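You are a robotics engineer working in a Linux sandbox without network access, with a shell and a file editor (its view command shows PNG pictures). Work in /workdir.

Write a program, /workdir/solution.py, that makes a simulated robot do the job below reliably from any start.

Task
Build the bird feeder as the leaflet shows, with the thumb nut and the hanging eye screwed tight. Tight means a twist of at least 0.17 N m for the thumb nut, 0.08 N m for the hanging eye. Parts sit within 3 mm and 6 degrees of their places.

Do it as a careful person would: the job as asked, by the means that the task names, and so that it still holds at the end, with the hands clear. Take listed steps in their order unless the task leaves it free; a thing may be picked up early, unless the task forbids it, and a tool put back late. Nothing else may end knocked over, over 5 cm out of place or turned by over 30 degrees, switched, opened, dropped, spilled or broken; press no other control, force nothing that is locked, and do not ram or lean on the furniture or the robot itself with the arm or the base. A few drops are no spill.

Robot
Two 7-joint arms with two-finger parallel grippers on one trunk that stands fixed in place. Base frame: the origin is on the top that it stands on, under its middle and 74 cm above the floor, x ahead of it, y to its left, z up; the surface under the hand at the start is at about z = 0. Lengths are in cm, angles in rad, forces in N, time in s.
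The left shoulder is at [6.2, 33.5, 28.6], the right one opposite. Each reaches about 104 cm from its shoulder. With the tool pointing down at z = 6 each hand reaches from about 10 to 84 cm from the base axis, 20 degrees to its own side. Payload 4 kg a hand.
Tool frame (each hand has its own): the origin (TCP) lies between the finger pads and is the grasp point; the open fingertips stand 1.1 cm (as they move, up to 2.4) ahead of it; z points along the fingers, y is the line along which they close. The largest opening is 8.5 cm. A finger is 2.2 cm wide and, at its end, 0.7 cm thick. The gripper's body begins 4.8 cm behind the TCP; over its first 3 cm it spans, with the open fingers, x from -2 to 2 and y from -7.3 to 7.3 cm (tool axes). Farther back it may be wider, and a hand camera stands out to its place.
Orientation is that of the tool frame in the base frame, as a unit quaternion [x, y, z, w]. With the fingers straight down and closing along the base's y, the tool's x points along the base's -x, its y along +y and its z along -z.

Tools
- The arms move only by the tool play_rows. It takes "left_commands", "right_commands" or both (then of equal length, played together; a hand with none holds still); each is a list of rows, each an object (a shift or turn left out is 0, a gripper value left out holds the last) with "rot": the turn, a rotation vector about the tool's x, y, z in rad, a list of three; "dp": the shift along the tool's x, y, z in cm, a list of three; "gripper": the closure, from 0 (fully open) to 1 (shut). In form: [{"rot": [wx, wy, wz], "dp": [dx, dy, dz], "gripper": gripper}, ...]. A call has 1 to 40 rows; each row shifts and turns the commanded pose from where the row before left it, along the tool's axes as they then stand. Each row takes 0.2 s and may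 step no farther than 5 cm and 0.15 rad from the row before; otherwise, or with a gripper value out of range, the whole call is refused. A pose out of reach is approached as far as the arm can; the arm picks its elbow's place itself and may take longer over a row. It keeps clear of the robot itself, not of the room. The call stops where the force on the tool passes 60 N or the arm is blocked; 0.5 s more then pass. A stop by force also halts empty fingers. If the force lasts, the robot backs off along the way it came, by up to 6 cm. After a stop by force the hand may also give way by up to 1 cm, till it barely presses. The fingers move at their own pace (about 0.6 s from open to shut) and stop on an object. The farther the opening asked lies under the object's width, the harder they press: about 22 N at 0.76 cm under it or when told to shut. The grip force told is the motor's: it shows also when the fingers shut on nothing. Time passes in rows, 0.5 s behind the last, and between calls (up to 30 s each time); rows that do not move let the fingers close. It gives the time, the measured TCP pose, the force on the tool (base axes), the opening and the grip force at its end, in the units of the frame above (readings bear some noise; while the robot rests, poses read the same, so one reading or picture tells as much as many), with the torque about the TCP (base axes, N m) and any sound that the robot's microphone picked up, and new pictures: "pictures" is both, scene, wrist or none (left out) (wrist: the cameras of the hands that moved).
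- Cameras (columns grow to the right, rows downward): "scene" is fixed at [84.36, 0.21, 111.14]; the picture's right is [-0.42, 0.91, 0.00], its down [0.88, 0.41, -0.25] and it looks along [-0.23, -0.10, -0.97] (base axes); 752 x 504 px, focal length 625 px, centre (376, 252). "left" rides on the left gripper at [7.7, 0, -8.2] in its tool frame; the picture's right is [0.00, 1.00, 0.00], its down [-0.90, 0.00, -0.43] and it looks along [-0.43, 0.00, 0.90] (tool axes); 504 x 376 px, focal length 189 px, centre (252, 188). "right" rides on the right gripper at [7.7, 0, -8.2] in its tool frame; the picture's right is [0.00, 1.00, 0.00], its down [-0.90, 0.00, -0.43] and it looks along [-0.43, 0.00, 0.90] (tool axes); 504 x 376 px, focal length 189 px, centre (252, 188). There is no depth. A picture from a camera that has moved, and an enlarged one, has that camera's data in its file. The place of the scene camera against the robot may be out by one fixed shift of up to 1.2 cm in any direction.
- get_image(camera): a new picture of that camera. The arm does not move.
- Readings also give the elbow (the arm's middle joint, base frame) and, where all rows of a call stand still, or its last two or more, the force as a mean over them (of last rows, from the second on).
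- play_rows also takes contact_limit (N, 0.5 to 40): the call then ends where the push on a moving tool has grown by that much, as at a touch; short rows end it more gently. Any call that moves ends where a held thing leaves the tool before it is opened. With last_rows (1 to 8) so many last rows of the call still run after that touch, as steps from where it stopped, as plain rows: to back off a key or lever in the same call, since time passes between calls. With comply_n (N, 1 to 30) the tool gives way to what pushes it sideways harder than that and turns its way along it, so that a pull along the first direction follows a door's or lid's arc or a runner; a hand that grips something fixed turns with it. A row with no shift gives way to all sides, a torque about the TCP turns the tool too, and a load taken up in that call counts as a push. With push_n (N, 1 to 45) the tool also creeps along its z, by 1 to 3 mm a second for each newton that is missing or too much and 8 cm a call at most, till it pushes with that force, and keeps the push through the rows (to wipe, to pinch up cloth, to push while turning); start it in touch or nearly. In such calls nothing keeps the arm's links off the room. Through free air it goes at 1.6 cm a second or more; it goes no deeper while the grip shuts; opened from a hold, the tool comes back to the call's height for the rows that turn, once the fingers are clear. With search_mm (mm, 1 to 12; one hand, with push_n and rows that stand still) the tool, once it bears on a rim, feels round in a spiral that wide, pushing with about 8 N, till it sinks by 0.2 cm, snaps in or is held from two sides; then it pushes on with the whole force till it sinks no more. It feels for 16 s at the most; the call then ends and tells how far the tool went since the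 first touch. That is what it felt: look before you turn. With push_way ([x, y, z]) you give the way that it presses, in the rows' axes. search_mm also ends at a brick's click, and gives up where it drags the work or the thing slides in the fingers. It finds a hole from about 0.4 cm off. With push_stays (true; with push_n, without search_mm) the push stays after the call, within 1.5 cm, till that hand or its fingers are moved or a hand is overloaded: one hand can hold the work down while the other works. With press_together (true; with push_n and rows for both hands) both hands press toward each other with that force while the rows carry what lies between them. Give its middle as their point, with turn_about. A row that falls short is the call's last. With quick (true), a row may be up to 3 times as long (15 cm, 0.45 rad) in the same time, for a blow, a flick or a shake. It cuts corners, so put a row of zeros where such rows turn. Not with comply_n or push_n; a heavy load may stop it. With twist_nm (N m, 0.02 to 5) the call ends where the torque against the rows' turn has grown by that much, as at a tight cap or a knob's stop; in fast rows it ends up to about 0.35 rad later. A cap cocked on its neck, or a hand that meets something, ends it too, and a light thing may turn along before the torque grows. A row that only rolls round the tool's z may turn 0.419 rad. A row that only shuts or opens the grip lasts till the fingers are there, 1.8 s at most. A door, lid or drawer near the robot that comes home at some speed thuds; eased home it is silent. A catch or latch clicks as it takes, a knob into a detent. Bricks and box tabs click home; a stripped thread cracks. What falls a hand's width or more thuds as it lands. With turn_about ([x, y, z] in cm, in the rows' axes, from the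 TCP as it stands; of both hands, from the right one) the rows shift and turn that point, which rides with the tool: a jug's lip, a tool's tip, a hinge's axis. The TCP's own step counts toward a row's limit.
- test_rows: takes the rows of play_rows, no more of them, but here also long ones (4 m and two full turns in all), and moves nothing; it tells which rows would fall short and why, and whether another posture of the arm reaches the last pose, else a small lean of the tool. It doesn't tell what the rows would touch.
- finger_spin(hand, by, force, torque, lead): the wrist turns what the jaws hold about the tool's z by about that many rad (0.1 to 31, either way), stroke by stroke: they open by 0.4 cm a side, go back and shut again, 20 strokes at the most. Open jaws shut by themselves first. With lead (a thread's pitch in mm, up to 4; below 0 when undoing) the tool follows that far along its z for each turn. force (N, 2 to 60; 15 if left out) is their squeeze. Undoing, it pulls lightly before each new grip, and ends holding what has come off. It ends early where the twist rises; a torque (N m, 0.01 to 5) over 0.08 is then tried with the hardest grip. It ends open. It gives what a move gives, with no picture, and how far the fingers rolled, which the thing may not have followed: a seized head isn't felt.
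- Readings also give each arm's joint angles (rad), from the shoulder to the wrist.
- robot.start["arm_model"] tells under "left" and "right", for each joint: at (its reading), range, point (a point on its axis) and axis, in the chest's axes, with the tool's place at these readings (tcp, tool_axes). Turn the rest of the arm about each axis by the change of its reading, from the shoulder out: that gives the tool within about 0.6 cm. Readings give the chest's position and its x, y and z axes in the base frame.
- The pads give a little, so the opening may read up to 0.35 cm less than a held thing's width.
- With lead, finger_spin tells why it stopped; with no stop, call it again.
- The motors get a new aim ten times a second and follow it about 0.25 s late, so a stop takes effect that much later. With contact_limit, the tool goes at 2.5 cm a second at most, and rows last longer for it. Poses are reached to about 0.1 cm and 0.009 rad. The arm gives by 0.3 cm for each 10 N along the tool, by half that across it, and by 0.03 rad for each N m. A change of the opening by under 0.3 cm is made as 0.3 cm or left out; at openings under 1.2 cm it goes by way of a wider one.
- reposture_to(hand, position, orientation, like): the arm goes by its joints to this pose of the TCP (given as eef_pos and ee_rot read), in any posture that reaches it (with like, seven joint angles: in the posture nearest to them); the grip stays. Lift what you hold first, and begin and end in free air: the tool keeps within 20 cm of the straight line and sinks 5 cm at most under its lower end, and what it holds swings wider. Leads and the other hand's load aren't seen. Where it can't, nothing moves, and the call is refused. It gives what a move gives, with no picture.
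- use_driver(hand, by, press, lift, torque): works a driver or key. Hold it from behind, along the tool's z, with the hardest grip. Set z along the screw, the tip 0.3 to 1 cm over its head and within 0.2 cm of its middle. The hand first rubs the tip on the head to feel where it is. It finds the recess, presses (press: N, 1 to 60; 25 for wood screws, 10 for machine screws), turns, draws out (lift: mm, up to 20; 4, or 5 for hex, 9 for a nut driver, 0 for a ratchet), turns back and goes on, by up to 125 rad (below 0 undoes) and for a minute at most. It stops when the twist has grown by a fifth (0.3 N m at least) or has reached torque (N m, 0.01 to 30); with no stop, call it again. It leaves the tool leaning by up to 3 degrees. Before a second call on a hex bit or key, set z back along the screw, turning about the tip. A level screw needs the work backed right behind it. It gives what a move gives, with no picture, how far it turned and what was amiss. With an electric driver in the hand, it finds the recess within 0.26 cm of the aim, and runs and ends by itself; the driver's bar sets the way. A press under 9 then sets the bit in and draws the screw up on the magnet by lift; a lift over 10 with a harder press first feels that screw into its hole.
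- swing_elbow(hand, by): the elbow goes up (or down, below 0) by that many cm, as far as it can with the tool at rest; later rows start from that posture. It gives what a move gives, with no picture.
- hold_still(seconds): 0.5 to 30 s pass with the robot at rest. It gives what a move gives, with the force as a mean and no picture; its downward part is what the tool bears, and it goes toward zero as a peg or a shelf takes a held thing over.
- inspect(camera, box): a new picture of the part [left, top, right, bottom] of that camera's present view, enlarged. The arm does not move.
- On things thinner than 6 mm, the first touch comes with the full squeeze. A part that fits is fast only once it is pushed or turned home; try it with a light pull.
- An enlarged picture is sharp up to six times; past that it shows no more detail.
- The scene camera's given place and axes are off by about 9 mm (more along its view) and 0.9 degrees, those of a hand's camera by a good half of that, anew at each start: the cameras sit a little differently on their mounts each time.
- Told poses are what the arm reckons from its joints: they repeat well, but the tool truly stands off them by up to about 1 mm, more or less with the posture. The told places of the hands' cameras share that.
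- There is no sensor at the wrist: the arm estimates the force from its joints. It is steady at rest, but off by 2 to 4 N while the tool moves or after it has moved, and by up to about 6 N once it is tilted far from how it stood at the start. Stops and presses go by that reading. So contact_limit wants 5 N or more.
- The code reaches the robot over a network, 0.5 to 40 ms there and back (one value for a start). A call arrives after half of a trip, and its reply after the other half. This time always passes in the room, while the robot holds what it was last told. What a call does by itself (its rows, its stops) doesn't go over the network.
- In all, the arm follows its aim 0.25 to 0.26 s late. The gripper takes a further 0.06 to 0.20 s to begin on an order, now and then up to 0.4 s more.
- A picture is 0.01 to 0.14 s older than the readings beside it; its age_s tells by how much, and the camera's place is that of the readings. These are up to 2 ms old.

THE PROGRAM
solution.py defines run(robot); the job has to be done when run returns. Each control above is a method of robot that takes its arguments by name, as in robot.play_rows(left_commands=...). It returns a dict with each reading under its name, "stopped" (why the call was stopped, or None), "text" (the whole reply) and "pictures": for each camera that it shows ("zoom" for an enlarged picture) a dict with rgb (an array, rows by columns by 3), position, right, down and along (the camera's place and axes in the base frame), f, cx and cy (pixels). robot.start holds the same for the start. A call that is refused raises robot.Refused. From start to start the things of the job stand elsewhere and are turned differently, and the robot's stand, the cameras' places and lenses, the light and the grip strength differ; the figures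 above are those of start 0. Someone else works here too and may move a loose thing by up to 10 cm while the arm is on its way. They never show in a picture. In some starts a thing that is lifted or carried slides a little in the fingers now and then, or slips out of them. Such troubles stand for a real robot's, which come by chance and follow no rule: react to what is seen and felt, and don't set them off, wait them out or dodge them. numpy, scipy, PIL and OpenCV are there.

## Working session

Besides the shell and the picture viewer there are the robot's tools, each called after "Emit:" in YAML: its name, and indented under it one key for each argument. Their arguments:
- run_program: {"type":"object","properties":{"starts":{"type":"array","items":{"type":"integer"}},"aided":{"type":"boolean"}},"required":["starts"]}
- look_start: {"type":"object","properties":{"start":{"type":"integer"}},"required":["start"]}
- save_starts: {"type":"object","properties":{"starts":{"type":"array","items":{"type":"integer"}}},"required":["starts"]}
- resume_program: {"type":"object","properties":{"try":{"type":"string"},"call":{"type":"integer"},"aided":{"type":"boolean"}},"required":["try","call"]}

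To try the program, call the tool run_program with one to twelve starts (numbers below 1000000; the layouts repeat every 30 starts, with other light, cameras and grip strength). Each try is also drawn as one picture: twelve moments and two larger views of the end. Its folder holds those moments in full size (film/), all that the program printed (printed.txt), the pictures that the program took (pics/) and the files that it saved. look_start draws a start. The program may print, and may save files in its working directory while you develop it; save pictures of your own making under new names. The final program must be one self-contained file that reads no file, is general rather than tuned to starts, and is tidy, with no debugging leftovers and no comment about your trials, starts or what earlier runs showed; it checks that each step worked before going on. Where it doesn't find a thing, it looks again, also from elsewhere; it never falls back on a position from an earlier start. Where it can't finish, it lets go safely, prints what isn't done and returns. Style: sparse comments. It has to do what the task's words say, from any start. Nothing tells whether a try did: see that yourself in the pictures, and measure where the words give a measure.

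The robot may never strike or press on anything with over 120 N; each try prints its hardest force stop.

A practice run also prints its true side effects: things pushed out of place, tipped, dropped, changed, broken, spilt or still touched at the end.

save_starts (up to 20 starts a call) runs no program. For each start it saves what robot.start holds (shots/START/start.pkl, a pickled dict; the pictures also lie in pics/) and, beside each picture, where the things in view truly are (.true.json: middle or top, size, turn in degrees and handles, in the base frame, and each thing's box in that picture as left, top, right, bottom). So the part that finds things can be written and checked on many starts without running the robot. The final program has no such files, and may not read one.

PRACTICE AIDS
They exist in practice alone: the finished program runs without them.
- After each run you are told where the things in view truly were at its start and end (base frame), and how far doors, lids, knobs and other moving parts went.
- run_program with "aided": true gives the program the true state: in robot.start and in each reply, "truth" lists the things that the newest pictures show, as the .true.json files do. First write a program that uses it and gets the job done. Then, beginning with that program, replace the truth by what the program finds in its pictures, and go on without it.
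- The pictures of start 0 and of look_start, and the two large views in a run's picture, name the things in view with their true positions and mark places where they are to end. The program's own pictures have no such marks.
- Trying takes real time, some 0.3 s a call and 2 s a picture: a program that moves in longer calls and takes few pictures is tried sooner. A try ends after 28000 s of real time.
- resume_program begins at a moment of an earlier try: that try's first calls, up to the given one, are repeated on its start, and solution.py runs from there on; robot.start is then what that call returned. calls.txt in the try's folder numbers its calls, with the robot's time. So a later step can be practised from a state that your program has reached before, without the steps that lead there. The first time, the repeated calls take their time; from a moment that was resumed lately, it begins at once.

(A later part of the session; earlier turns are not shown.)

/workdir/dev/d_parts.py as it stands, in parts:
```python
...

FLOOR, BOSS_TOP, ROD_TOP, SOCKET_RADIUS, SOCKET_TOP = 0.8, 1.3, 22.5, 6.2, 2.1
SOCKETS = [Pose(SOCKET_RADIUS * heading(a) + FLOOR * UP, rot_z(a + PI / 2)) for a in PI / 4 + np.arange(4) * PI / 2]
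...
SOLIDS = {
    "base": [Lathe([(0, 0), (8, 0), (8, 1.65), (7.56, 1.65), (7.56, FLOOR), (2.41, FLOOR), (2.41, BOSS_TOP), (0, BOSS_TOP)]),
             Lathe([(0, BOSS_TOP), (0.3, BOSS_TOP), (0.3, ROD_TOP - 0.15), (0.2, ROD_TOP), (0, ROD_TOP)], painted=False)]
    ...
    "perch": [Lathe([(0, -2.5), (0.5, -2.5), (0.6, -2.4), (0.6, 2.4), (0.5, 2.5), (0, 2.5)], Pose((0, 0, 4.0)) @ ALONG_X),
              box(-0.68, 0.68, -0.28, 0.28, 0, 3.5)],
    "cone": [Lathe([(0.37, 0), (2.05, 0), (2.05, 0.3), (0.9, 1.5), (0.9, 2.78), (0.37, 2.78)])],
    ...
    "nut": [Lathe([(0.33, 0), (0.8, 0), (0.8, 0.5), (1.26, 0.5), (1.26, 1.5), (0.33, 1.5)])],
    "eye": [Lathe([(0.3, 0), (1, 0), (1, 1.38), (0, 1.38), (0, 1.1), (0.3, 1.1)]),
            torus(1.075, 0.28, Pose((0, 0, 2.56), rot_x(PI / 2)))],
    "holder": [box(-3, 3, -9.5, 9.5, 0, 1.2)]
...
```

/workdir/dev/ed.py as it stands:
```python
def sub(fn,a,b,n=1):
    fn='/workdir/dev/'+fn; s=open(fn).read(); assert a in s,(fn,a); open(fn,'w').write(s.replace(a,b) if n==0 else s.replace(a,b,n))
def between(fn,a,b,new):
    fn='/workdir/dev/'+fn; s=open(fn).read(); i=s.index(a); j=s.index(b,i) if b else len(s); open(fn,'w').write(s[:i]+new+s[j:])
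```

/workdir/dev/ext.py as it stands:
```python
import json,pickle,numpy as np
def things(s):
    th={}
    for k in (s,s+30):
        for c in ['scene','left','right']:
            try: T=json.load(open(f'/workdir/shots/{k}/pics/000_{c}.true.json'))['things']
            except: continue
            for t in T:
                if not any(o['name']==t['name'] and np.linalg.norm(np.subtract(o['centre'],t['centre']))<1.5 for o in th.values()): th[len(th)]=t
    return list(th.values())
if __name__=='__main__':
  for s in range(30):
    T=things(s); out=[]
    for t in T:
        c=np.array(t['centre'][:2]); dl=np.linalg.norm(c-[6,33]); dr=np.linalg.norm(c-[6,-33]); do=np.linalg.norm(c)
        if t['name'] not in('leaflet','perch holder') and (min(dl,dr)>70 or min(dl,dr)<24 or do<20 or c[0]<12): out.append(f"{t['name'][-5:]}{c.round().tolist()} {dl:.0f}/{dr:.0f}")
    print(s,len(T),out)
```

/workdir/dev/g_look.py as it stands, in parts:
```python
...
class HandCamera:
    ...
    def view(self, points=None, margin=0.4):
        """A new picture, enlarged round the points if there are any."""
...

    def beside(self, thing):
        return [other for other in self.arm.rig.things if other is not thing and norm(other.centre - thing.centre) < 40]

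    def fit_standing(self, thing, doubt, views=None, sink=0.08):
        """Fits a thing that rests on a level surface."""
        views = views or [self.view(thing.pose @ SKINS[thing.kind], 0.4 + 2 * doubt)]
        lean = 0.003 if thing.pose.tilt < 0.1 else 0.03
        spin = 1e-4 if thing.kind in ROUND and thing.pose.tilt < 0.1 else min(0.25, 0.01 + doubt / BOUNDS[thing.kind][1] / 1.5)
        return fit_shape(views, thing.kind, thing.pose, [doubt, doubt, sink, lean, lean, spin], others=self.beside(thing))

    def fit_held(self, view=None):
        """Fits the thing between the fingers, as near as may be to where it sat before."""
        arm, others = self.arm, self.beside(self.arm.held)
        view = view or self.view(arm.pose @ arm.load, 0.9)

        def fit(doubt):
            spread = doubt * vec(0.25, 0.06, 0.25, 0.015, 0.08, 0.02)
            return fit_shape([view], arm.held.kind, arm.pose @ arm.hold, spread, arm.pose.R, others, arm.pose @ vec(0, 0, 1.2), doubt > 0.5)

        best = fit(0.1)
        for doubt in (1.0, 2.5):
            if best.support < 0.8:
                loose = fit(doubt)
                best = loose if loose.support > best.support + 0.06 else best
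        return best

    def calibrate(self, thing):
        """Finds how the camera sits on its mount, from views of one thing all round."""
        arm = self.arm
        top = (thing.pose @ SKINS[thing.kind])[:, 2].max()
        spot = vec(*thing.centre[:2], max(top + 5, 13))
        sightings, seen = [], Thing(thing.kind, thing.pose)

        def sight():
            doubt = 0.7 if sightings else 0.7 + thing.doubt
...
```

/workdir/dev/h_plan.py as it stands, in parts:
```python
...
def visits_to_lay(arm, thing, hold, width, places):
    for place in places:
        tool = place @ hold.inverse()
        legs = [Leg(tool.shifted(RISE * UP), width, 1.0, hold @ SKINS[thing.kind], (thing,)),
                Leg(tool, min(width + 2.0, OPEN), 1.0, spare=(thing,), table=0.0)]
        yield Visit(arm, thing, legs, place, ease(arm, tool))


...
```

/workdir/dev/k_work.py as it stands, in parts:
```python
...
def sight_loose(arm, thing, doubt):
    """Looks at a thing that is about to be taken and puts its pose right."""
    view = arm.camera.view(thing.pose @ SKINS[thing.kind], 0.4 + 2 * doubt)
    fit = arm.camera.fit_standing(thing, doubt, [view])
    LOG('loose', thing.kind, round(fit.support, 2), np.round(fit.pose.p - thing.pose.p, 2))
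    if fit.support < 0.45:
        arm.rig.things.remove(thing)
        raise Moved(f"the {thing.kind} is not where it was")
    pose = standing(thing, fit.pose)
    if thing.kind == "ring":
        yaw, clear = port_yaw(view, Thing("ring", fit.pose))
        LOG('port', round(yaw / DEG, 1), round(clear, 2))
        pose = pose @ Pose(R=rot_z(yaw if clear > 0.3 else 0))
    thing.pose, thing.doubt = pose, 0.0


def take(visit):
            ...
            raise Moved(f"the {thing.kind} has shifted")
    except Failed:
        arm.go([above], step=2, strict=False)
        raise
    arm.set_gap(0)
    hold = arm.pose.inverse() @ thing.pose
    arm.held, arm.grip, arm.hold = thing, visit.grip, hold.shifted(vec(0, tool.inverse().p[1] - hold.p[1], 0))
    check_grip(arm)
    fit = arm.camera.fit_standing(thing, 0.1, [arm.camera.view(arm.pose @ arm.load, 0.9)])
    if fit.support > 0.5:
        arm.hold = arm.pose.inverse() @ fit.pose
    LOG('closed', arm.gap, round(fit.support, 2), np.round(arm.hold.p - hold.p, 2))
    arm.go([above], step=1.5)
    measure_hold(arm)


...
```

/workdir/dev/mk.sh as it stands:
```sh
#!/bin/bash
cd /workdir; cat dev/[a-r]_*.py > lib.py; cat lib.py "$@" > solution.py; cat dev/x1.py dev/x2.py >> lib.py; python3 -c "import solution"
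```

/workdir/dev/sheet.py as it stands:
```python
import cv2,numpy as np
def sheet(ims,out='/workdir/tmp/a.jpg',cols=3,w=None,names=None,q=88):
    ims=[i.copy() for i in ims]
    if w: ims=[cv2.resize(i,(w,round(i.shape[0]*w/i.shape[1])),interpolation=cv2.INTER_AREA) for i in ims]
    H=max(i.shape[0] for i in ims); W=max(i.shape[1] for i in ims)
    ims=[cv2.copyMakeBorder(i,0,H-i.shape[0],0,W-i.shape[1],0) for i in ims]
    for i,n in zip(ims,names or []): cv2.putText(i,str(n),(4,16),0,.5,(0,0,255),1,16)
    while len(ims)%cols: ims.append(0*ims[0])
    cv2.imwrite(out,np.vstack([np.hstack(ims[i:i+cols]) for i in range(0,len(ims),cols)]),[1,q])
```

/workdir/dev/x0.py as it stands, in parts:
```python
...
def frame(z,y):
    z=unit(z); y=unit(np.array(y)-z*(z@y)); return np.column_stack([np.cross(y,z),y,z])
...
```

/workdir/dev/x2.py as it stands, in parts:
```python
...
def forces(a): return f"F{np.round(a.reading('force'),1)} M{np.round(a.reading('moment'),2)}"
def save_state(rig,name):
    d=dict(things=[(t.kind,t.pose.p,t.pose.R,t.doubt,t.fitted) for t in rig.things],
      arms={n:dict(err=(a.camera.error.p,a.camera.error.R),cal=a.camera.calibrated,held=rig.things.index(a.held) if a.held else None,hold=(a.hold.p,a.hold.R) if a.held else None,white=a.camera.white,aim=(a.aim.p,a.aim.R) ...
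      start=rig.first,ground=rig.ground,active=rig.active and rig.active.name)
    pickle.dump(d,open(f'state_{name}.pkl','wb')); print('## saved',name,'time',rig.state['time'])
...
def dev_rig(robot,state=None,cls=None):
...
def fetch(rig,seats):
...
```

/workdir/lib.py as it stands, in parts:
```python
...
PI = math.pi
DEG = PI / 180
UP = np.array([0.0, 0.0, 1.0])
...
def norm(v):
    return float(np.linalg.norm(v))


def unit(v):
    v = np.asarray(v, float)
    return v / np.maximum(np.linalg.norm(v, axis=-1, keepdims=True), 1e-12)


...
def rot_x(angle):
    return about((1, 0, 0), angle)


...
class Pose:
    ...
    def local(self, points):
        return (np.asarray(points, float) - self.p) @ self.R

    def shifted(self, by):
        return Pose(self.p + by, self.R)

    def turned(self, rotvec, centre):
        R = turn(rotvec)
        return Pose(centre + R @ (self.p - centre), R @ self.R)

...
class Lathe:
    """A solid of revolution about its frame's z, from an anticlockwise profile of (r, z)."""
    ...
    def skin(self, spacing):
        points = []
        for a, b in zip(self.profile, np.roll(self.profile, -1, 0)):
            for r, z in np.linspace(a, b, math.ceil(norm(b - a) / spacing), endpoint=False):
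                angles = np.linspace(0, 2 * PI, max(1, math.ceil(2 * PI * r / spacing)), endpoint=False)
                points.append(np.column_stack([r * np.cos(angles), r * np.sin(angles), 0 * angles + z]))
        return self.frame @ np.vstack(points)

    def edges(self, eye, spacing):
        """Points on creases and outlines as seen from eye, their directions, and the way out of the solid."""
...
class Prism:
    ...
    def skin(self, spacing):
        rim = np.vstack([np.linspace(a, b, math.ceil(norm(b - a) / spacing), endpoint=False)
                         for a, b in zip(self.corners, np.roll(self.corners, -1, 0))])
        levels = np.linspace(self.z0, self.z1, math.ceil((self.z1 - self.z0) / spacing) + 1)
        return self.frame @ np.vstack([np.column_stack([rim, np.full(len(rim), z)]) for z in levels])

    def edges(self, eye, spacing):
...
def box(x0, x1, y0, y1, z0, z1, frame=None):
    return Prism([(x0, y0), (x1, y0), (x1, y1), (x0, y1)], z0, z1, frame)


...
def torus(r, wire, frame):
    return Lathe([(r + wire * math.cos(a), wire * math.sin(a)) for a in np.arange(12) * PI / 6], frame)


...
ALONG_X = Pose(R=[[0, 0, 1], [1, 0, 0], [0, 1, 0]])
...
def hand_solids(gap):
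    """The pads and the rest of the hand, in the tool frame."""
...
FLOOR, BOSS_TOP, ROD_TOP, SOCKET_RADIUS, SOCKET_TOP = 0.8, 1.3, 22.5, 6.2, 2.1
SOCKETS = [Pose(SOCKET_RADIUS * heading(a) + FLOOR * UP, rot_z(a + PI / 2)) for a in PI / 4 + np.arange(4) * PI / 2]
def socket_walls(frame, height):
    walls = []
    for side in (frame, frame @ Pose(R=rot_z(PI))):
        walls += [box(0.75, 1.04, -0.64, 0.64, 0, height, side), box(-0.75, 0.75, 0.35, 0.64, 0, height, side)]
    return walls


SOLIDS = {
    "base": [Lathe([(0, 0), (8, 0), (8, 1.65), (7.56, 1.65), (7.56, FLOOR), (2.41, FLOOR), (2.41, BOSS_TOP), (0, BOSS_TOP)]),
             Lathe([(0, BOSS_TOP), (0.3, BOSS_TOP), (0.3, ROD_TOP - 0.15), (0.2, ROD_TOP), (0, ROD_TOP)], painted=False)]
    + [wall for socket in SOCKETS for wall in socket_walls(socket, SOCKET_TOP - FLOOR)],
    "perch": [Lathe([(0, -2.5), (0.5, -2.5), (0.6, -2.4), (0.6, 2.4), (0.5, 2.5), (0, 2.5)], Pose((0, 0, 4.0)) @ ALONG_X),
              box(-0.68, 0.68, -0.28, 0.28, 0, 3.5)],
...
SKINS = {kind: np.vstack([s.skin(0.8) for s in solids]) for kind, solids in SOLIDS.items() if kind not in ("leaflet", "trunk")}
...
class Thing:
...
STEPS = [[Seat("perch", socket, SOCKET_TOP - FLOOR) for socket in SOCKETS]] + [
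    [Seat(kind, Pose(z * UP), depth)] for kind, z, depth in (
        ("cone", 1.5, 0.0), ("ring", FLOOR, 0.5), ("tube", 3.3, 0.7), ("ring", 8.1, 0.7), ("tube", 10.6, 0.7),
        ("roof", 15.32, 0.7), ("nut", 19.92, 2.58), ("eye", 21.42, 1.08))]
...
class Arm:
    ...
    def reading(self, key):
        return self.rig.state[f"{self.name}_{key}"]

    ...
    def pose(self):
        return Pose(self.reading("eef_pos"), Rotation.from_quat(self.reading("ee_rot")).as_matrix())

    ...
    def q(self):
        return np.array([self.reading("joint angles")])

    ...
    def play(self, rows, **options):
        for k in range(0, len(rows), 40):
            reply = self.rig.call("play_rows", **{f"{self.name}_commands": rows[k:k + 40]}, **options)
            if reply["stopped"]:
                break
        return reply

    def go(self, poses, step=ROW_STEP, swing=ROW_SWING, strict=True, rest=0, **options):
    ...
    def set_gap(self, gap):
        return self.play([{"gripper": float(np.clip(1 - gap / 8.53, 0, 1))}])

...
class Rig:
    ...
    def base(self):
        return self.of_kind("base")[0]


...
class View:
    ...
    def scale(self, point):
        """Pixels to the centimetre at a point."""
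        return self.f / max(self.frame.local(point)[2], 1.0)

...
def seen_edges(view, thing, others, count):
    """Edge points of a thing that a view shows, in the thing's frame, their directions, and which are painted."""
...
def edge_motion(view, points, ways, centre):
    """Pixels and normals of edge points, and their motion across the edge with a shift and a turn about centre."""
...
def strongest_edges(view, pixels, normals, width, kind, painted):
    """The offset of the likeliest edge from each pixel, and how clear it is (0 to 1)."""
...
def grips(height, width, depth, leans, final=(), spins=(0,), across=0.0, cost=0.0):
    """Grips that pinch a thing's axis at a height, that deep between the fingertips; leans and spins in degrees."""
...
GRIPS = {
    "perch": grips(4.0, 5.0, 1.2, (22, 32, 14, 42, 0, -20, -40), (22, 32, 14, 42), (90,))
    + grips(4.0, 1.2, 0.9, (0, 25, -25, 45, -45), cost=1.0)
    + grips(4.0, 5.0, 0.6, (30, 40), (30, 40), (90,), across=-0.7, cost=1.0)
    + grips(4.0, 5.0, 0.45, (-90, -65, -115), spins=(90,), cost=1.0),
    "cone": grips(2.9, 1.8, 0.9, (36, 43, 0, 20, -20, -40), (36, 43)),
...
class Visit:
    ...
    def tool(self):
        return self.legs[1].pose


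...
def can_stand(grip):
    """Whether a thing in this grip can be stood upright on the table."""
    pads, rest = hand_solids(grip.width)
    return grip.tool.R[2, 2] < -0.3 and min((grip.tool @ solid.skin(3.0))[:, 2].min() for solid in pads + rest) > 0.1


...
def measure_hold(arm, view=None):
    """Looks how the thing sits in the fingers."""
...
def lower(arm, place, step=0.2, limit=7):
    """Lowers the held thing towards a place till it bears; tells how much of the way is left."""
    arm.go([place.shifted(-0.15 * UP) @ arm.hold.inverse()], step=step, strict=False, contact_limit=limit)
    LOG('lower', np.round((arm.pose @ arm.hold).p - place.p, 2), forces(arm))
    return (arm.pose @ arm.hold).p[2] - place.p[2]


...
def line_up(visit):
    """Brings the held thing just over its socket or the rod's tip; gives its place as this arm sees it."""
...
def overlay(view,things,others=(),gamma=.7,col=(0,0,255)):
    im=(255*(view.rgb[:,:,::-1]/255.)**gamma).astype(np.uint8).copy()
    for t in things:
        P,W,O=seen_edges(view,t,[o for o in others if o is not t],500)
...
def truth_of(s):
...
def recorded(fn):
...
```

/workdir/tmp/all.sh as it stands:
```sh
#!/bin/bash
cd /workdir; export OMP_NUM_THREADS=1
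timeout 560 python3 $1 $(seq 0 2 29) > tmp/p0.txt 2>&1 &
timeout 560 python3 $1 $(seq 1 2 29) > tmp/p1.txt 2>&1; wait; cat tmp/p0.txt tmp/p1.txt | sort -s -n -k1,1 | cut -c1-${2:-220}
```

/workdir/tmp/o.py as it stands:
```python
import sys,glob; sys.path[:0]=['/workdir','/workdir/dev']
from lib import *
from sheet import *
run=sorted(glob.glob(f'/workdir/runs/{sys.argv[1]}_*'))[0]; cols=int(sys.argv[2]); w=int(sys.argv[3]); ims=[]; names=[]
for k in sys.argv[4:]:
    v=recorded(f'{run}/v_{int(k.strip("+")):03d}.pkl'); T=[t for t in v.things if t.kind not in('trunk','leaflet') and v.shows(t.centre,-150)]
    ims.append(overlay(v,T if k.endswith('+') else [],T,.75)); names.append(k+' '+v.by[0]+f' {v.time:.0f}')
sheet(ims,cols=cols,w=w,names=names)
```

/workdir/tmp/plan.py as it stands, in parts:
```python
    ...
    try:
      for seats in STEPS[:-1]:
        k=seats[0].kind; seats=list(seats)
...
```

```bash
cd /workdir/dev; cat > /tmp/e.py <<'EOF'
from ed import *
between('h_plan.py','    + grips(2.56, 2.7, 0.38, (66, 56)','}\n','''    + grips(2.56, 2.7, 0.38, (-68, -74), spins=(90, -90), across=0.72)
    + grips(2.56, 2.7, 0.38, (42,), spins=(90, -90), across=-0.72, cost=0.5)
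    + grips(0.5, 2.0, 0.8, (108, 88, -108, -88), spins=(90, -90), cost=0.5),
''')
EOF
python3 - < /tmp/e.py; ./mk.sh; cd ..; cat > tmp/g.py <<'EOF'
import sys; sys.path[:0]=['/workdir','/workdir/dev']
from lib import *
np.set_printoptions(precision=2,suppress=True,linewidth=200)
def low(g,pose,gap):
    pads,rest=hand_solids(gap); return [round(((pose@g.tool)@s.skin(.5))[:,2].min(),2) for s in pads[:1]+[rest[0],rest[1]]+rest[7:]]
for kind,lying in (('eye',Pose((0,0,1.41),rot_x(108*DEG))),('perch',[t for t in truth_of(7) if t.kind=='perch' and t.pose.tilt>.5][0].pose)):
  print(kind,lying.p,lying.tilt/DEG,(lying@SKINS[kind])[:,2].min())
  for g in GRIPS[kind]:
    T=lying@g.tool
    if T.R[2,2]<-.2: print('upright z',g.tool.R[:,2],'x',g.tool.R[:,0],can_stand(g),min(low(g,Pose(),g.width)),'| lying lean',round(math.acos(-T.R[2,2])/DEG),'camlow' if T.R[2,0]<0 else 'camhigh',np.array(low(g,lying,g.width)))
EOF
python3 tmp/g.py
```

```text
eye [0.   0.   1.41] 108.0 0.025474163074040046
upright z [ 0.   -0.93 -0.37] x [ 0.   -0.37  0.93] True 0.64 | lying lean 40 camlow [ 0.08  0.62  2.8   7.84 11.56  2.8   5.41  7.81]
upright z [ 0.   -0.96 -0.28] x [ 0.   -0.28  0.96] False -0.68 | lying lean 34 camlow [ 0.09  0.63  3.07  8.87 11.93  4.1   6.77  9.48]
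upright z [-0.   -0.67 -0.74] x [ 0.    0.74 -0.67] True 1.06 | lying lean 66 camhigh [ 0.12  0.57  1.39  2.64  0.45 11.69  9.44 10.98]Traceback (most recent call last):
  File "/workdir/tmp/g.py", line 10, in <module>
    if T.R[2,2]<-.2: print('upright z',g.tool.R[:,2],'x',g.tool.R[:,0],can_stand(g),min(low(g,Pose(),g.width)),'| lying lean',round(math.acos(-T.R[2,2])/DEG),'camlow' if T.R[2,0]<0 else 'camhigh',np.array(low(g,lying,g.width)))
                                                                                                                                    ~~~~~~~~~^^^^^^^^^^^
ValueError: math domain error
```

```bash
cd /workdir/dev; cat > /tmp/e.py <<'EOF'
from ed import *
between('h_plan.py','    + grips(2.56, 2.7, 0.38, (-68, -74)','}\n','''    + grips(2.56, 2.7, 0.38, (-68, -71), spins=(90,), across=0.72)
    + grips(2.56, 2.7, 0.38, (42,), spins=(90,), across=-0.72, cost=0.5)
    + grips(0.5, 2.0, 0.8, (108, 88, 128), spins=(90,), cost=0.5),
''')
EOF
python3 - < /tmp/e.py; ./mk.sh; cd ..; sed -i 's/math.acos(-T.R\[2,2\])/math.acos(min(1,-T.R[2,2]))/' tmp/g.py; python3 tmp/g.py; python3 - <<'EOF'
import sys; sys.path[:0]=['/workdir/dev']
import ext
for n in (7,23):
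  for t in ext.things(n):
    if t['name'].startswith('perch'): print(n,t)
EOF
sed -i 's/for seats in STEPS\[:-1\]/for seats in STEPS/' tmp/plan.py; tmp/all.sh tmp/plan.py | sed 's/pe:.*nu:/nu:/'
```

```text
eye [0.   0.   1.41] 108.0 0.025474163074040046
upright z [-0.   -0.67 -0.74] x [ 0.    0.74 -0.67] True 1.06 | lying lean 66 camhigh [ 0.12  0.57  1.39  2.64  0.45 11.69  9.44 10.98]
upright z [-0.   -0.95  0.31] x [-0.   -0.31 -0.95] False -13.74 | lying lean 0 camlow [ 0.46  0.91  4.26 12.98 11.88 10.61 13.08 16.88]
upright z [-0.   -1.   -0.03] x [ 0.    0.03 -1.  ] False -9.12 | lying lean 20 camhigh [ 0.13  0.65  3.6  10.93  9.25 13.09 13.56 17.13]
upright z [-0.   -0.79  0.62] x [-0.   -0.62 -0.79] False -18.36 | lying lean 20 camlow [ 0.13  0.65  3.6  10.93 12.33  6.99  9.69 12.99]
perch [ 62.19 -26.42   0.34] 86.0 0.06024217631576129
upright z [-0.   -0.37 -0.93] x [ 0.    0.93 -0.37] True 2.48 | lying lean 64 camhigh [-0.9  -0.43  0.5   1.93 -0.26 10.79  8.62 10.29]
upright z [-0.   -0.53 -0.85] x [ 0.    0.85 -0.53] True 2.4 | lying lean 54 camhigh [-0.98 -0.47  1.01  3.92  1.74 11.66  9.97 12.2 ]
upright z [-0.   -0.24 -0.97] x [ 0.    0.97 -0.24] True 2.57 | lying lean 72 camhigh [-0.8  -0.37  0.09  0.3  -1.84  9.88  7.37  8.55]
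upright z [-0.   -0.67 -0.74] x [ 0.    0.74 -0.67] True 2.37 | lying lean 44 camhigh [-1.01 -0.48  1.52  5.81  3.7  12.19 11.02 13.76]
upright z [-0.   -0.5  -0.87] x [ 0.    0.87 -0.5 ] True 2.58 | lying lean 56 camhigh [-0.05  0.45  1.83  4.44  2.25 12.42 10.63 12.76]
upright z [-0.   -0.64 -0.77] x [ 0.    0.77 -0.64] True 2.38 | lying lean 46 camhigh [-0.09  0.44  2.34  6.36  4.23 13.03 11.76 14.4 ]
7 {'name': 'perch', 'centre': [70.4, -29.6, 2.3], 'size': [5.0, 1.2, 4.6], 'yaw': 70.0, 'tilt': 0, 'foot_top_z': [0.0, 4.6], 'box': [239, 358, 269, 370]}
7 {'name': 'perch', 'centre': [63.6, -0.2, 2.3], 'size': [5.0, 1.2, 4.6], 'yaw': -57.0, 'tilt': 0, 'foot_top_z': [0.0, 4.6], 'box': [401, 288, 425, 310]}
7 {'name': 'perch', 'centre': [62.9, -28.6, 0.5], 'size': [5.0, 1.2, 4.6], 'yaw': 18.0, 'tilt': 86, 'foot_top_z': [-0.3, 1.2], 'box': [242, 316, 272, 343]}
7 {'name': 'perch', 'centre': [79.7, -25.0, 2.3], 'size': [5.0, 1.2, 4.6], 'yaw': 148.0, 'tilt': 0, 'foot_top_z': [0.0, 4.6], 'box': [278, 399, 296, 430]}
7 {'name': 'perch holder', 'centre': [54.6, -25.5, 1.1], 'size': [6.0, 19.0, 2.2], 'yaw': 118.0, 'tilt': 0, 'foot_top_z': [0.0, 2.2], 'box': [229, 232, 313, 329]}
23 {'name': 'perch', 'centre': [62.5, -4.9, 2.3], 'size': [5.0, 1.2, 4.6], 'yaw': 6.0, 'tilt': 0, 'foot_top_z': [0.0, 4.6], 'box': [388, 299, 398, 324]}
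23 {'name': 'perch', 'centre': [52.3, -33.2, 2.3], 'size': [5.0, 1.2, 4.6], 'yaw': -145.0, 'tilt': 0, 'foot_top_z': [0.0, 4.6], 'box': [273, 223, 284, 242]}
23 {'name': 'perch', 'centre': [67.5, -17.0, 1.2], 'size': [5.0, 1.2, 4.6], 'yaw': 50.0, 'tilt': 68, 'foot_top_z': [-0.3, 2.6], 'box': [320, 305, 345, 330]}
23 {'name': 'perch', 'centre': [24.4, -13.1, 2.3], 'size': [5.0, 1.2, 4.6], 'yaw': -160.0, 'tilt': 0, 'foot_top_z': [0.0, 4.6], 'box': [402, 129, 409, 151]}
23 {'name': 'perch holder', 'centre': [59.5, -20.9, 1.1], 'size': [6.0, 19.0, 2.2], 'yaw': 142.0, 'tilt': 0, 'foot_top_z': [0.0, 2.2], 'box': [289, 239, 362, 326]}
0 nu:r> ey:r_r*^*r> sim 219 cpu 12
1 nu:r> ey:r_r*^*r> sim 254 cpu 15
2 nu:r> ey:r_r^*r*> sim 249 cpu 15
3 nu:r> ey:r_r^*r*> sim 221 cpu 13
4 nu:l> ey:l_l^*l> sim 205 cpu 12
5 nu:l> ey:r_r^*r*> sim 258 cpu 14
6 nu:r> ey:r^*r*> sim 220 cpu 13
7 nu:r> ey:l^l> sim 213 cpu 13
8 nu:r> ey:r_l^*r> sim 256 cpu 16
9 nu:r*^r> ey:r^*r> sim 254 cpu 18
10 nu:r> ey:r_l^r> sim 218 cpu 14
11 nu:r*> ey:r^r> sim 201 cpu 15
12 nu:r> ey:r_r*^*r*> sim 272 cpu 16
13 nu:r> ey:r_l^l> sim 223 cpu 14
14 nu:r> ey:r^*r*> sim 252 cpu 17
15 nu:r> ey:r^*r*> sim 244 cpu 17
16 nu:r^r> ey:l_r^*r*> sim 286 cpu 19
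17 nu:r> ey:r^r> sim 208 cpu 16
18 nu:l> ey:l^l> sim 196 cpu 12
19 nu:r> ey:r^r> sim 205 cpu 15
20 nu:r> ey:r_r^*r*> sim 256 cpu 14
21 pe:r> pe:r> pe:r> pe:l[no free way to the place perch [ 18. -30.  12.]] sim 121 cpu 6
22 nu:r> ey:r*^*r> sim 226 cpu 14
23 nu:r> ey:l*^*l>* sim 265 cpu 16
24 nu:r> ey:r^r> sim 169 cpu 11
25 nu:r*^l> ey:l_l^*l>* sim 256 cpu 16
26 nu:l> ey:l^l> sim 229 cpu 11
27 nu:r> ey:r^r> sim 198 cpu 12
28 nu:r> ey:r_r^*r*> sim 253 cpu 14
29 nu:l^l> ey:l^l> sim 213 cpu 18
```

```bash
cd /workdir/dev; cat > /tmp/e.py <<'EOF'
from ed import *
between('h_plan.py','    + grips(4.0, 5.0, 0.6, (30, 40)','    "cone"','''    + grips(4.0, 5.0, 0.38, (41, 33), (41, 33), (90,), across=-0.75, cost=1.0)
    + grips(4.0, 5.0, 0.38, (-46, -54), spins=(90,), across=0.75, cost=1.0)
    + grips(4.0, 5.0, 0.45, (-86, 86), spins=(90,), cost=1.0),
''')
EOF
python3 - < /tmp/e.py; tail -1 ../runs/020_start3/calls.txt; cat > t3.py <<'EOF'
def run(robot):
    rig=dev_rig(robot,'/workdir/runs/019_start3/state_nut.pkl'); a=rig.arms['right']
    a.held.pose=rig.base.pose@STEPS[7][0].pose; a.held.fitted=True; a.held=None; a.aim=a.pose; a.go([a.pose.shifted(7*UP)])
    save_state(rig,'7')
    w=fetch(rig,STEPS[8]); a=w.arm; save_state(rig,'eye0'); place=line_up(w)
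    def st(n): print(n,'t',rig.state['time'],'z',round((a.pose@a.hold).p[2],3),np.round(((a.pose@a.hold).p-place.p)[:2],2),'q7',a.q[0,6],'gap',a.gap,forces(a))
    lower(a,place); st('touch'); measure_hold(a)
    save_state(rig,'eye')
EOF
./mk.sh dev/x1.py dev/x2.py dev/t3.py
```

```text
341 730.6 s get_image
```

Emit:
resume_program:
  try: "020_start3"
  call: 341
  aided: true

```text
start 3: the program crashed; ended at 745 s after 13 calls; force stops 0; side effects: feeder eye is still touched; picture: runs/021_start3/film.png
truly, at the start (base frame, cm): feeder base middle [47.3, -4.4, 11.3], turned -56.0 degrees; perch middle [67.9, -10.3, 2.3], turned -130.0 degrees; perch middle [73.2, -40.8, 2.3], turned -137.0 degrees; perch middle [66.6, -29.7, 2.3], turned 136.0 degrees; perch middle [56.3, -25.9, 2.3], turned -73.0 degrees; seed cone middle [59.3, 8.1, 1.4], turned 108.0 degrees; port ring middle [44.9, 22.6, 1.6], turned 94.0 degrees; seed tube middle [22.1, -11.4, 2.8], turned -65.0 degrees; port ring middle [41.3, -23.6, 1.6], turned 92.0 degrees; seed tube middle [23.2, -0.3, 2.8], turned -78.0 degrees; feeder roof middle [84.4, -28.3, 2.3], turned 34.0 degrees; thumb nut middle [44.4, 11.1, 0.8], turned -175.0 degrees; hanging eye middle [57.4, -13.6, 0.8], turned 165.0 degrees; leaflet middle [57.2, -50.0, 13.3], turned 134.0 degrees; perch holder middle [65.2, -20.2, 1.1], turned 136.0 degrees
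truly, at the end (base frame, cm): feeder base middle [47.3, -4.4, 11.3], turned -57.0 degrees; perch middle [41.2, -3.1, 3.1], turned -102.0 degrees; perch middle [48.6, 1.7, 3.1], turned 168.0 degrees; perch middle [46.1, -10.5, 3.1], turned 168.0 degrees; perch middle [53.4, -5.6, 3.1], turned -102.0 degrees; seed cone middle [47.2, -4.4, 2.9], turned 113.0 degrees; port ring middle [47.3, -4.3, 9.7], turned 34.0 degrees; seed tube middle [47.3, -4.4, 6.0], turned 19.0 degrees; port ring middle [47.3, -4.4, 2.4], turned -146.0 degrees; seed tube middle [47.3, -4.4, 13.3], turned -57.0 degrees; feeder roof middle [47.2, -4.4, 17.7], turned 25.0 degrees; thumb nut middle [47.3, -4.4, 20.7], turned 131.0 degrees; hanging eye middle [57.4, -13.6, 7.8], turned 165.0 degrees; perch holder middle [65.2, -20.2, 1.1], turned 136.0 degrees; leaflet middle [57.2, -50.0, 13.3], turned 134.0 degrees
## saved 7 time 733.3
eye right [ 57. -15.   1.]
   loose eye 0.87 [-0.02  0.   -0.07] #1
   loose eye 0.74 [ 0.01  0.08 -0.08] #2
   closed 1.99 0.72 [-0.01  0.05  0.03] #3
   hold 0.73 [-0.23 -0.02  0.43] [-0.1 -0.5 -0.4] #4
Traceback (most recent call last):
  File "solution.py", line 1624, in run
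    w=fetch(rig,STEPS[8]); a=w.arm; save_state(rig,'eye0'); place=line_up(w)
  File "solution.py", line 1604, in fetch
    lay(w)
    ~~~^^^
  File "solution.py", line 1440, in lay
    arm, thing = visit.arm, visit.thing
                 ^^^^^^^^^
AttributeError: 'NoneType' object has no attribute 'arm'
```

```bash
cd /workdir; python3 tmp/o.py 021 4 400 1+ 2+ 3+ 4+
```

```text
(no output)
```

View /workdir/tmp/a.jpg

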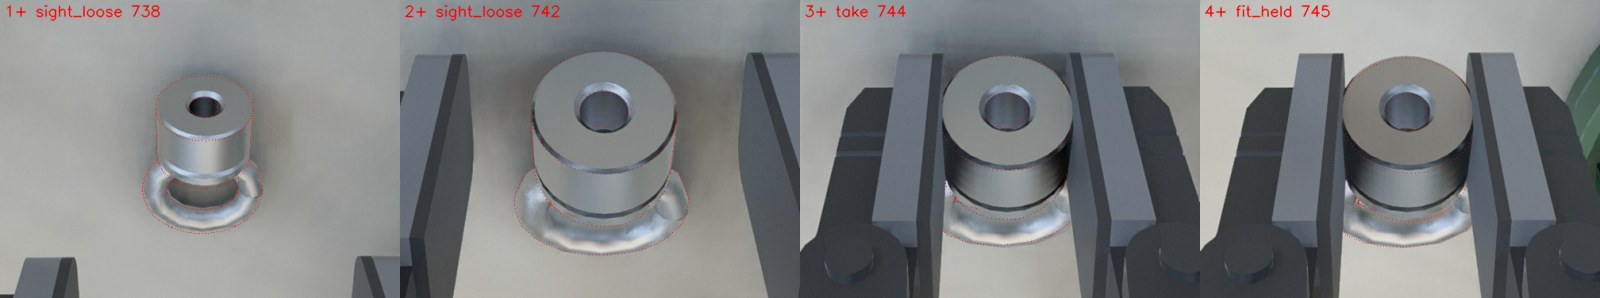

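```bash
cd /workdir; cat > dev/dims.py <<'EOF'
from lib import *
import lib
def refine(kind,make,p0,cases,steps=8,prior=.15,spread=(.1,.1,.1,.004,.004,.05)):
    """cases: (view, pose, others). Joint fit of shape parameters and each case's pose."""
    p=np.array(list(p0.values()),float); P0=p.copy(); poses=[c[1] for c in cases]; X=np.zeros((len(cases),6)); sp=np.array(spread)
    def setp(p): SOLIDS[kind]=make(**dict(zip(p0,p)))
    for it in range(steps):
        A=[];b=[];W=[]; width=[3,2.5,2,1.5,1.2,1.2,1.2,1.2][it]; sup=[]
        for i,(v,_,others) in enumerate(cases):
            setp(p); th=Thing(kind,poses[i]); P,Wy,O=seen_edges(v,th,others,500)
            px,n,M=edge_motion(v,poses[i]@P,Wy@poses[i].R.T,th.centre); off,cl=strongest_edges(v,px,n,width,kind,O)
            eye=poses[i].local(v.frame.p); s=max(4/v.scale(th.centre),.06)
            J=np.zeros((len(P),len(p)+6*len(cases)))
            for j in range(len(p)):
                q=p.copy(); q[j]+=.004; setp(q); E=[so.edges(eye,s) for so in SOLIDS[kind]]; Q=np.vstack([e[0] for e in E])
                from scipy.spatial import cKDTree
                d,ix=cKDTree(Q).query(P); D=Q[ix]-P; D-=Wy*(D*Wy).sum(1,keepdims=True); D[np.linalg.norm(D,axis=1)>.012]=0
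                J[:,j]=(M[:,:3]*(D@poses[i].R.T)).sum(1)/.004
            J[:,len(p)+6*i:len(p)+6*i+6]=M; A.append(J); b.append(off); W.append(.3*cl**2/(1+(off/(.8*width))**2)**2); sup.append(np.mean(np.clip(cl/.55,0,1)**2*(np.abs(off)<1.3)))
        A=np.vstack(A);b=np.concatenate(b);W=np.concatenate(W); pr=1/np.concatenate([np.full(len(p),prior),np.tile(sp,len(cases))])**2
        H=A.T@(A*W[:,None])+np.diag(pr); d=np.linalg.solve(H,A.T@(W*b)-pr*np.concatenate([p-P0,X.ravel()]))
        p+=d[:len(p)]; D=d[len(p):].reshape(-1,6); X+=D
        poses=[q.turned(x[3:],Thing(kind,q).centre).shifted(x[:3]) for q,x in zip(poses,D)]
    setp(p); sd=np.sqrt(np.diag(np.linalg.inv(H)))
    print(kind,{k:f'{x:.3f}±{s:.3f}' for k,x,s in zip(p0,p,sd)},'support',np.round(sup,2),'dz',np.round(X[:,2],2)); return poses
EOF
cat > tmp/d1.py <<'EOF'
import sys; sys.path[:0]=['/workdir','/workdir/dev']
from dims import *
from sheet import *
def cases(run,ids,kind,near=None):
    out=[]
    for k in ids:
        v=recorded(f'/workdir/runs/{run}/v_{k:03d}.pkl'); t=min((t for t in v.things if t.kind==kind),key=lambda t:norm(t.centre-v.tool.p))
        out.append((v,t.pose,[o for o in v.things if o is not t and o.kind!='trunk']))
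    return out
ims=[]
def see(kind,C,poses,n=2):
    for (v,_,o),p in list(zip(C,poses))[:n]: ims.append(overlay(v,[Thing(kind,p)],o))
C=cases('021_start3',(2,1,3,4),'eye')
P=refine('eye',lambda r,c,h,c2,b,s,R,w,zc:[Lathe([(b+s,0),(r-c,0),(r,c),(r,h-c2),(r-c2,h),(0,h),(0,1.1),(b,1.1),(b,s)]),torus(R,w,Pose((0,0,zc),rot_x(PI/2)))],dict(r=1,c=.08,h=1.48,c2=.12,b=.31,s=.1,R=1.075,w=.28,zc=2.56),C,spread=(.1,.1,.03,.02,.02,.05)); see('eye',C,P)
C=cases('018_start3',(16,17,19,2,3,4,5,8,9,10,11,26,56),'base')
def base(R,h,ri,fl,rb,hb,cb,top): return [Lathe([(0,0),(R,0),(R,h),(ri,h),(ri,fl),(rb,fl),(rb-cb,hb),(0,hb)]),SOLIDS['base'][1]]+[w for s in SOCKETS for w in socket_walls(s,top-FLOOR)]
P=refine('base',base,dict(R=8,h=1.65,ri=7.56,fl=.8,rb=2.45,hb=1.5,cb=0.02,top=2.1),C[:3]+C[-2:],spread=(.1,.1,.05,.002,.002,.02)); see('base',C[:3],P,2)
C=cases('018_start3',(14,15,13,24,25,23,35,44,45),'perch')
P=refine('perch',lambda z,r,c,w,t:[Lathe([(0,-2.5),(r-c,-2.5),(r,c-2.5),(r,2.5-c),(r-c,2.5),(0,2.5)],Pose((0,0,z))@ALONG_X),box(-w,w,-t,t,0,3.5)],dict(z=4,r=.6,c=.1,w=.68,t=.28),C,spread=(.1,.1,.1,.003,.003,.05)); see('perch',C,P,2)
sheet(ims,cols=3)
EOF
python3 tmp/d1.py
```

```text
eye {'r': '1.000±0.002', 'c': '0.048±0.002', 'h': '1.496±0.106', 'c2': '0.104±0.106', 'b': '0.332±0.002', 's': '0.084±0.003', 'R': '1.067±0.005', 'w': '0.279±0.003', 'zc': '2.579±0.018'} support [0.89 0.86 0.85 0.88] dz [-0.02 -0.02  0.01  0.03]
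base {'R': '7.983±0.005', 'h': '1.644±0.007', 'ri': '7.550±0.006', 'fl': '0.746±0.013', 'rb': '2.504±0.008', 'hb': '1.411±0.015', 'cb': '0.109±0.011', 'top': '2.102±0.009'} support [0.87 0.86 0.88 0.84 0.88] dz [ 0.01 -0.03 -0.03  0.01  0.01]
perch {'z': '3.962±0.030', 'r': '0.593±0.002', 'c': '0.100±0.005', 'w': '0.692±0.002', 't': '0.272±0.038'} support [0.93 0.9  0.64 0.81 0.87 0.59 0.77 0.96 0.94] dz [-0.05  0.04  0.04 -0.05  0.04 -0.01 -0.07 -0.05  0.02]
```

View /workdir/tmp/a.jpg

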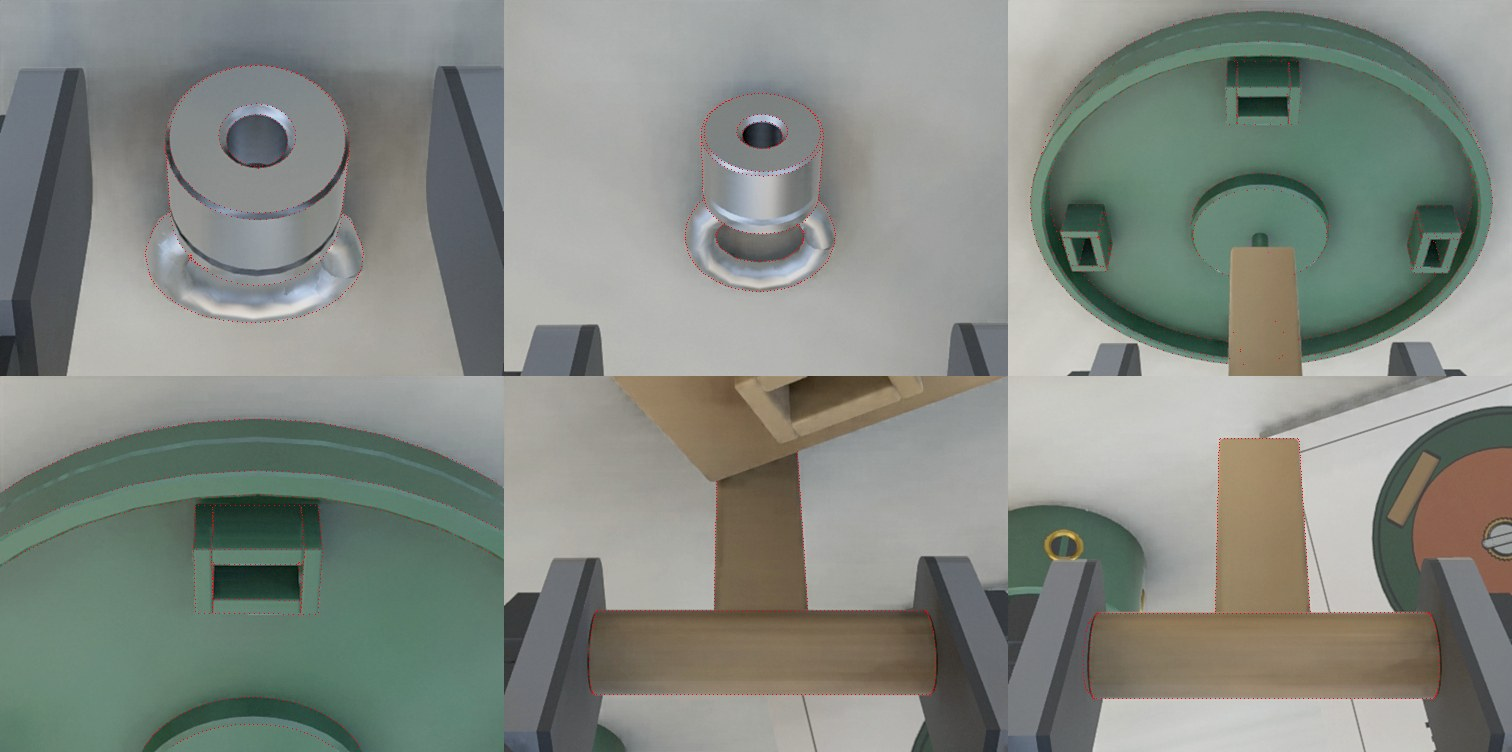

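```bash
cd /workdir/dev; cat > /tmp/e.py <<'EOF'
from ed import *
sub('d_parts.py','''Lathe([(0.3, 0), (1, 0), (1, 1.38), (0, 1.38), (0, 1.1), (0.3, 1.1)]),
            torus(1.075, 0.28, Pose((0, 0, 2.56), rot_x(PI / 2)))]''','''Lathe([(0.415, 0), (0.95, 0), (1, 0.05), (1, 1.39), (0.9, 1.5), (0, 1.5), (0, 1.1), (0.33, 1.1), (0.33, 0.085)]),
            torus(1.07, 0.28, Pose((0, 0, 2.57), rot_x(PI / 2)))]''')
sub('d_parts.py','[(0, 0), (8, 0), (8, 1.65), (7.56, 1.65), (7.56, FLOOR), (2.41, FLOOR), (2.41, BOSS_TOP), (0, BOSS_TOP)]','[(0, 0), (7.99, 0), (7.99, 1.65), (7.55, 1.65), (7.55, FLOOR), (2.5, FLOOR), (2.39, BOSS_TOP), (0, BOSS_TOP)]')
sub('d_parts.py','0.8, 1.3, 22.5, 6.2, 2.1','0.8, 1.43, 22.5, 6.2, 2.1')
sub('d_parts.py','box(-0.68, 0.68, -0.28, 0.28, 0, 3.5)','box(-0.69, 0.69, -0.29, 0.29, 0, 3.5)')
between('g_look.py','        best = fit(0.1)','    def calibrate','''        best = fit(0.1)
        sight = unit(best.pose.p - view.frame.p)
        for doubt in (1.0, 2.5):
            if best.support < 0.75:
                loose = fit(doubt)
                if loose.support > best.support + 0.08 + 0.3 * min(abs((loose.pose.p - best.pose.p) @ sight), 0.5):
                    best = loose
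        return best

''')
sub('g_look.py','view = view or self.view(arm.pose @ arm.load, 0.9)','view = view or self.close_up(arm.held.kind, arm.pose @ arm.hold, 0.9)')
sub('g_look.py','views = views or [self.view(thing.pose @ SKINS[thing.kind], 0.4 + 2 * doubt)]','views = views or [self.close_up(thing.kind, thing.pose, 0.4 + 2 * doubt)]')
sub('g_look.py','    def beside(self','''    def close_up(self, kind, pose, margin):
        """The nut is enlarged less, so that its knurl passes for a smooth rim."""
        return self.view(pose @ SKINS[kind], max(margin, 3.0) if kind == "nut" else margin)

    def beside(self''')
sub('k_work.py','arm.camera.view(thing.pose @ SKINS[thing.kind], 0.4 + 2 * doubt)','arm.camera.close_up(thing.kind, thing.pose, 0.4 + 2 * doubt)')
sub('k_work.py','fit = arm.camera.fit_standing(thing, 0.1, [arm.camera.view(arm.pose @ arm.load, 0.9)])','fit = arm.camera.fit_standing(thing, 0.1)')
sub('h_plan.py','spare=(thing,), table=0.0)]','spare=(thing,), table=-0.15)]')
EOF
python3 - < /tmp/e.py; ./mk.sh dev/x1.py dev/x2.py dev/t3.py
```

```text
(no output)
```

Emit:
resume_program:
  try: "020_start3"
  call: 341
  aided: true

```text
start 3: the program ran to its end; ended at 823 s after 65 calls; force stops 0; side effects: feeder eye is still touched; picture: runs/022_start3/film.png
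truly, at the start (base frame, cm): feeder base middle [47.3, -4.4, 11.3], turned -56.0 degrees; perch middle [67.9, -10.3, 2.3], turned -130.0 degrees; perch middle [73.2, -40.8, 2.3], turned -137.0 degrees; perch middle [66.6, -29.7, 2.3], turned 136.0 degrees; perch middle [56.3, -25.9, 2.3], turned -73.0 degrees; seed cone middle [59.3, 8.1, 1.4], turned 108.0 degrees; port ring middle [44.9, 22.6, 1.6], turned 94.0 degrees; seed tube middle [22.1, -11.4, 2.8], turned -65.0 degrees; port ring middle [41.3, -23.6, 1.6], turned 92.0 degrees; seed tube middle [23.2, -0.3, 2.8], turned -78.0 degrees; feeder roof middle [84.4, -28.3, 2.3], turned 34.0 degrees; thumb nut middle [44.4, 11.1, 0.8], turned -175.0 degrees; hanging eye middle [57.4, -13.6, 0.8], turned 165.0 degrees; leaflet middle [57.2, -50.0, 13.3], turned 134.0 degrees; perch holder middle [65.2, -20.2, 1.1], turned 136.0 degrees
truly, at the end (base frame, cm): feeder base middle [47.3, -4.4, 11.3], turned -57.0 degrees; perch middle [41.2, -3.1, 3.1], turned -102.0 degrees; perch middle [48.6, 1.7, 3.1], turned 168.0 degrees; perch middle [46.1, -10.5, 3.1], turned 168.0 degrees; perch middle [53.4, -5.6, 3.1], turned -102.0 degrees; port ring middle [47.3, -4.3, 9.7], turned 34.0 degrees; seed tube middle [47.3, -4.4, 6.0], turned 19.0 degrees; port ring middle [47.3, -4.4, 2.4], turned -146.0 degrees; feeder roof middle [47.2, -4.4, 17.7], turned 25.0 degrees; thumb nut middle [47.3, -4.4, 20.7], turned 131.0 degrees; hanging eye middle [47.3, -4.4, 24.2], turned 4.0 degrees; perch holder middle [65.2, -20.2, 1.1], turned 136.0 degrees
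## saved 7 time 733.3
eye right [ 57. -15.   1.]
   loose eye 0.85 [-0.03 -0.05 -0.04] #1
   loose eye 0.87 [-0.01  0.03 -0.05] #2
   closed 1.99 0.83 [ 0.    0.05 -0.01] #3
   hold 0.93 [-0.05 -0.04  0.01] [-0.  -0.1  0. ] #4
   hold 0.91 [0.04 0.   0.02] [-0. -0.  0.] #5
eye right [31.  3.  1.]
   loose eye 0.78 [-0.07  0.01 -0.03] #6
   loose eye 0.84 [-0.01 -0.05 -0.03] #7
   closed 2.76 0.86 [-0.02 -0.02  0.03] #8
   hold 0.82 [-0.01  0.01 -0.01] [-0.  -0.1 -0. ] #9
   hold 0.92 [0.04 0.01 0.03] [-0.   0.1 -0. ] #10
eye right [28. -6.  1.]
   loose eye 0.95 [-0.06  0.07 -0.06] #11
   loose eye 0.94 [ 0.01  0.03 -0.05] #12
   closed 0.56 0.82 [ 0.01 -0.03  0.03] #13
   hold 0.86 [ 0. -0.  0.] [0. 0. 0.] #14
## saved eye0 time 814.0
   base 0.6 [-0.045 -0.013  0.012] [0.0003 0.0007] #16
   hold 0.96 [ 0.01 -0.    0.01] [0. 0. 0.] #17
   base 0.58 [-0.053 -0.02   0.002] [0.0001 0.0005] #18
   stopped: row 7 (right hand): touch
   lower [ 0.01 -0.01  0.72] F[ 0.5 -0.4  3.3] M[0.08 0.2  0.1 ] #18
touch t 823.2 z 22.147 [ 0.01 -0.01] q7 2.573 gap 0.56 F[ 0.5 -0.4  3.3] M[0.08 0.2  0.1 ]
   hold 0.81 [-0.03  0.08  0.07] [ 0.2  0.  -0.3] #19
## saved eye time 823.2
```

```bash
cd /workdir; tail -1 runs/022_start3/calls.txt; cat > dev/t3.py <<'EOF'
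def run(robot):
    rig=dev_rig(robot,'/workdir/runs/022_start3/state_eye.pkl'); a=rig.arms['right']
    def st(n):
        print(n,'t',rig.state['time'],np.round(a.pose.p,2),'q7',a.q[0,6],'gap',a.gap,a.reading('finger_force'),forces(a))
    def truth():
        T=robot.get_image(camera='scene')['truth']; T=T['things'] if isinstance(T,dict) else T
        print([(t['name'][-4:],t['yaw'],t['centre']) for t in T if t['name'] in('feeder base','thumb nut','hanging eye')])
    a.play([{'rot':[0,0,PI/12]}]*12,push_n=4); st('first'); truth()
    for k in range(24):
        a.set_gap(3.6); a.play([{'rot':[0,0,-PI/8],'dp':[0,0,.05/8]}]*8+[{}]); a.set_gap(0)
        r=a.play([{'rot':[0,0,PI/12]}]*12,twist_nm=.12); st(k)
        if k%5==0: truth()
        if r['stopped']: break
    truth(); a.camera.view(a.pose@a.load,1)
    for k in range(12):
        a.play([{'rot':[0,0,.05]},{},{}]); st('more')
    truth()
EOF
dev/mk.sh dev/x1.py dev/x2.py dev/t3.py
```

```text
406 823.2 s inspect
```

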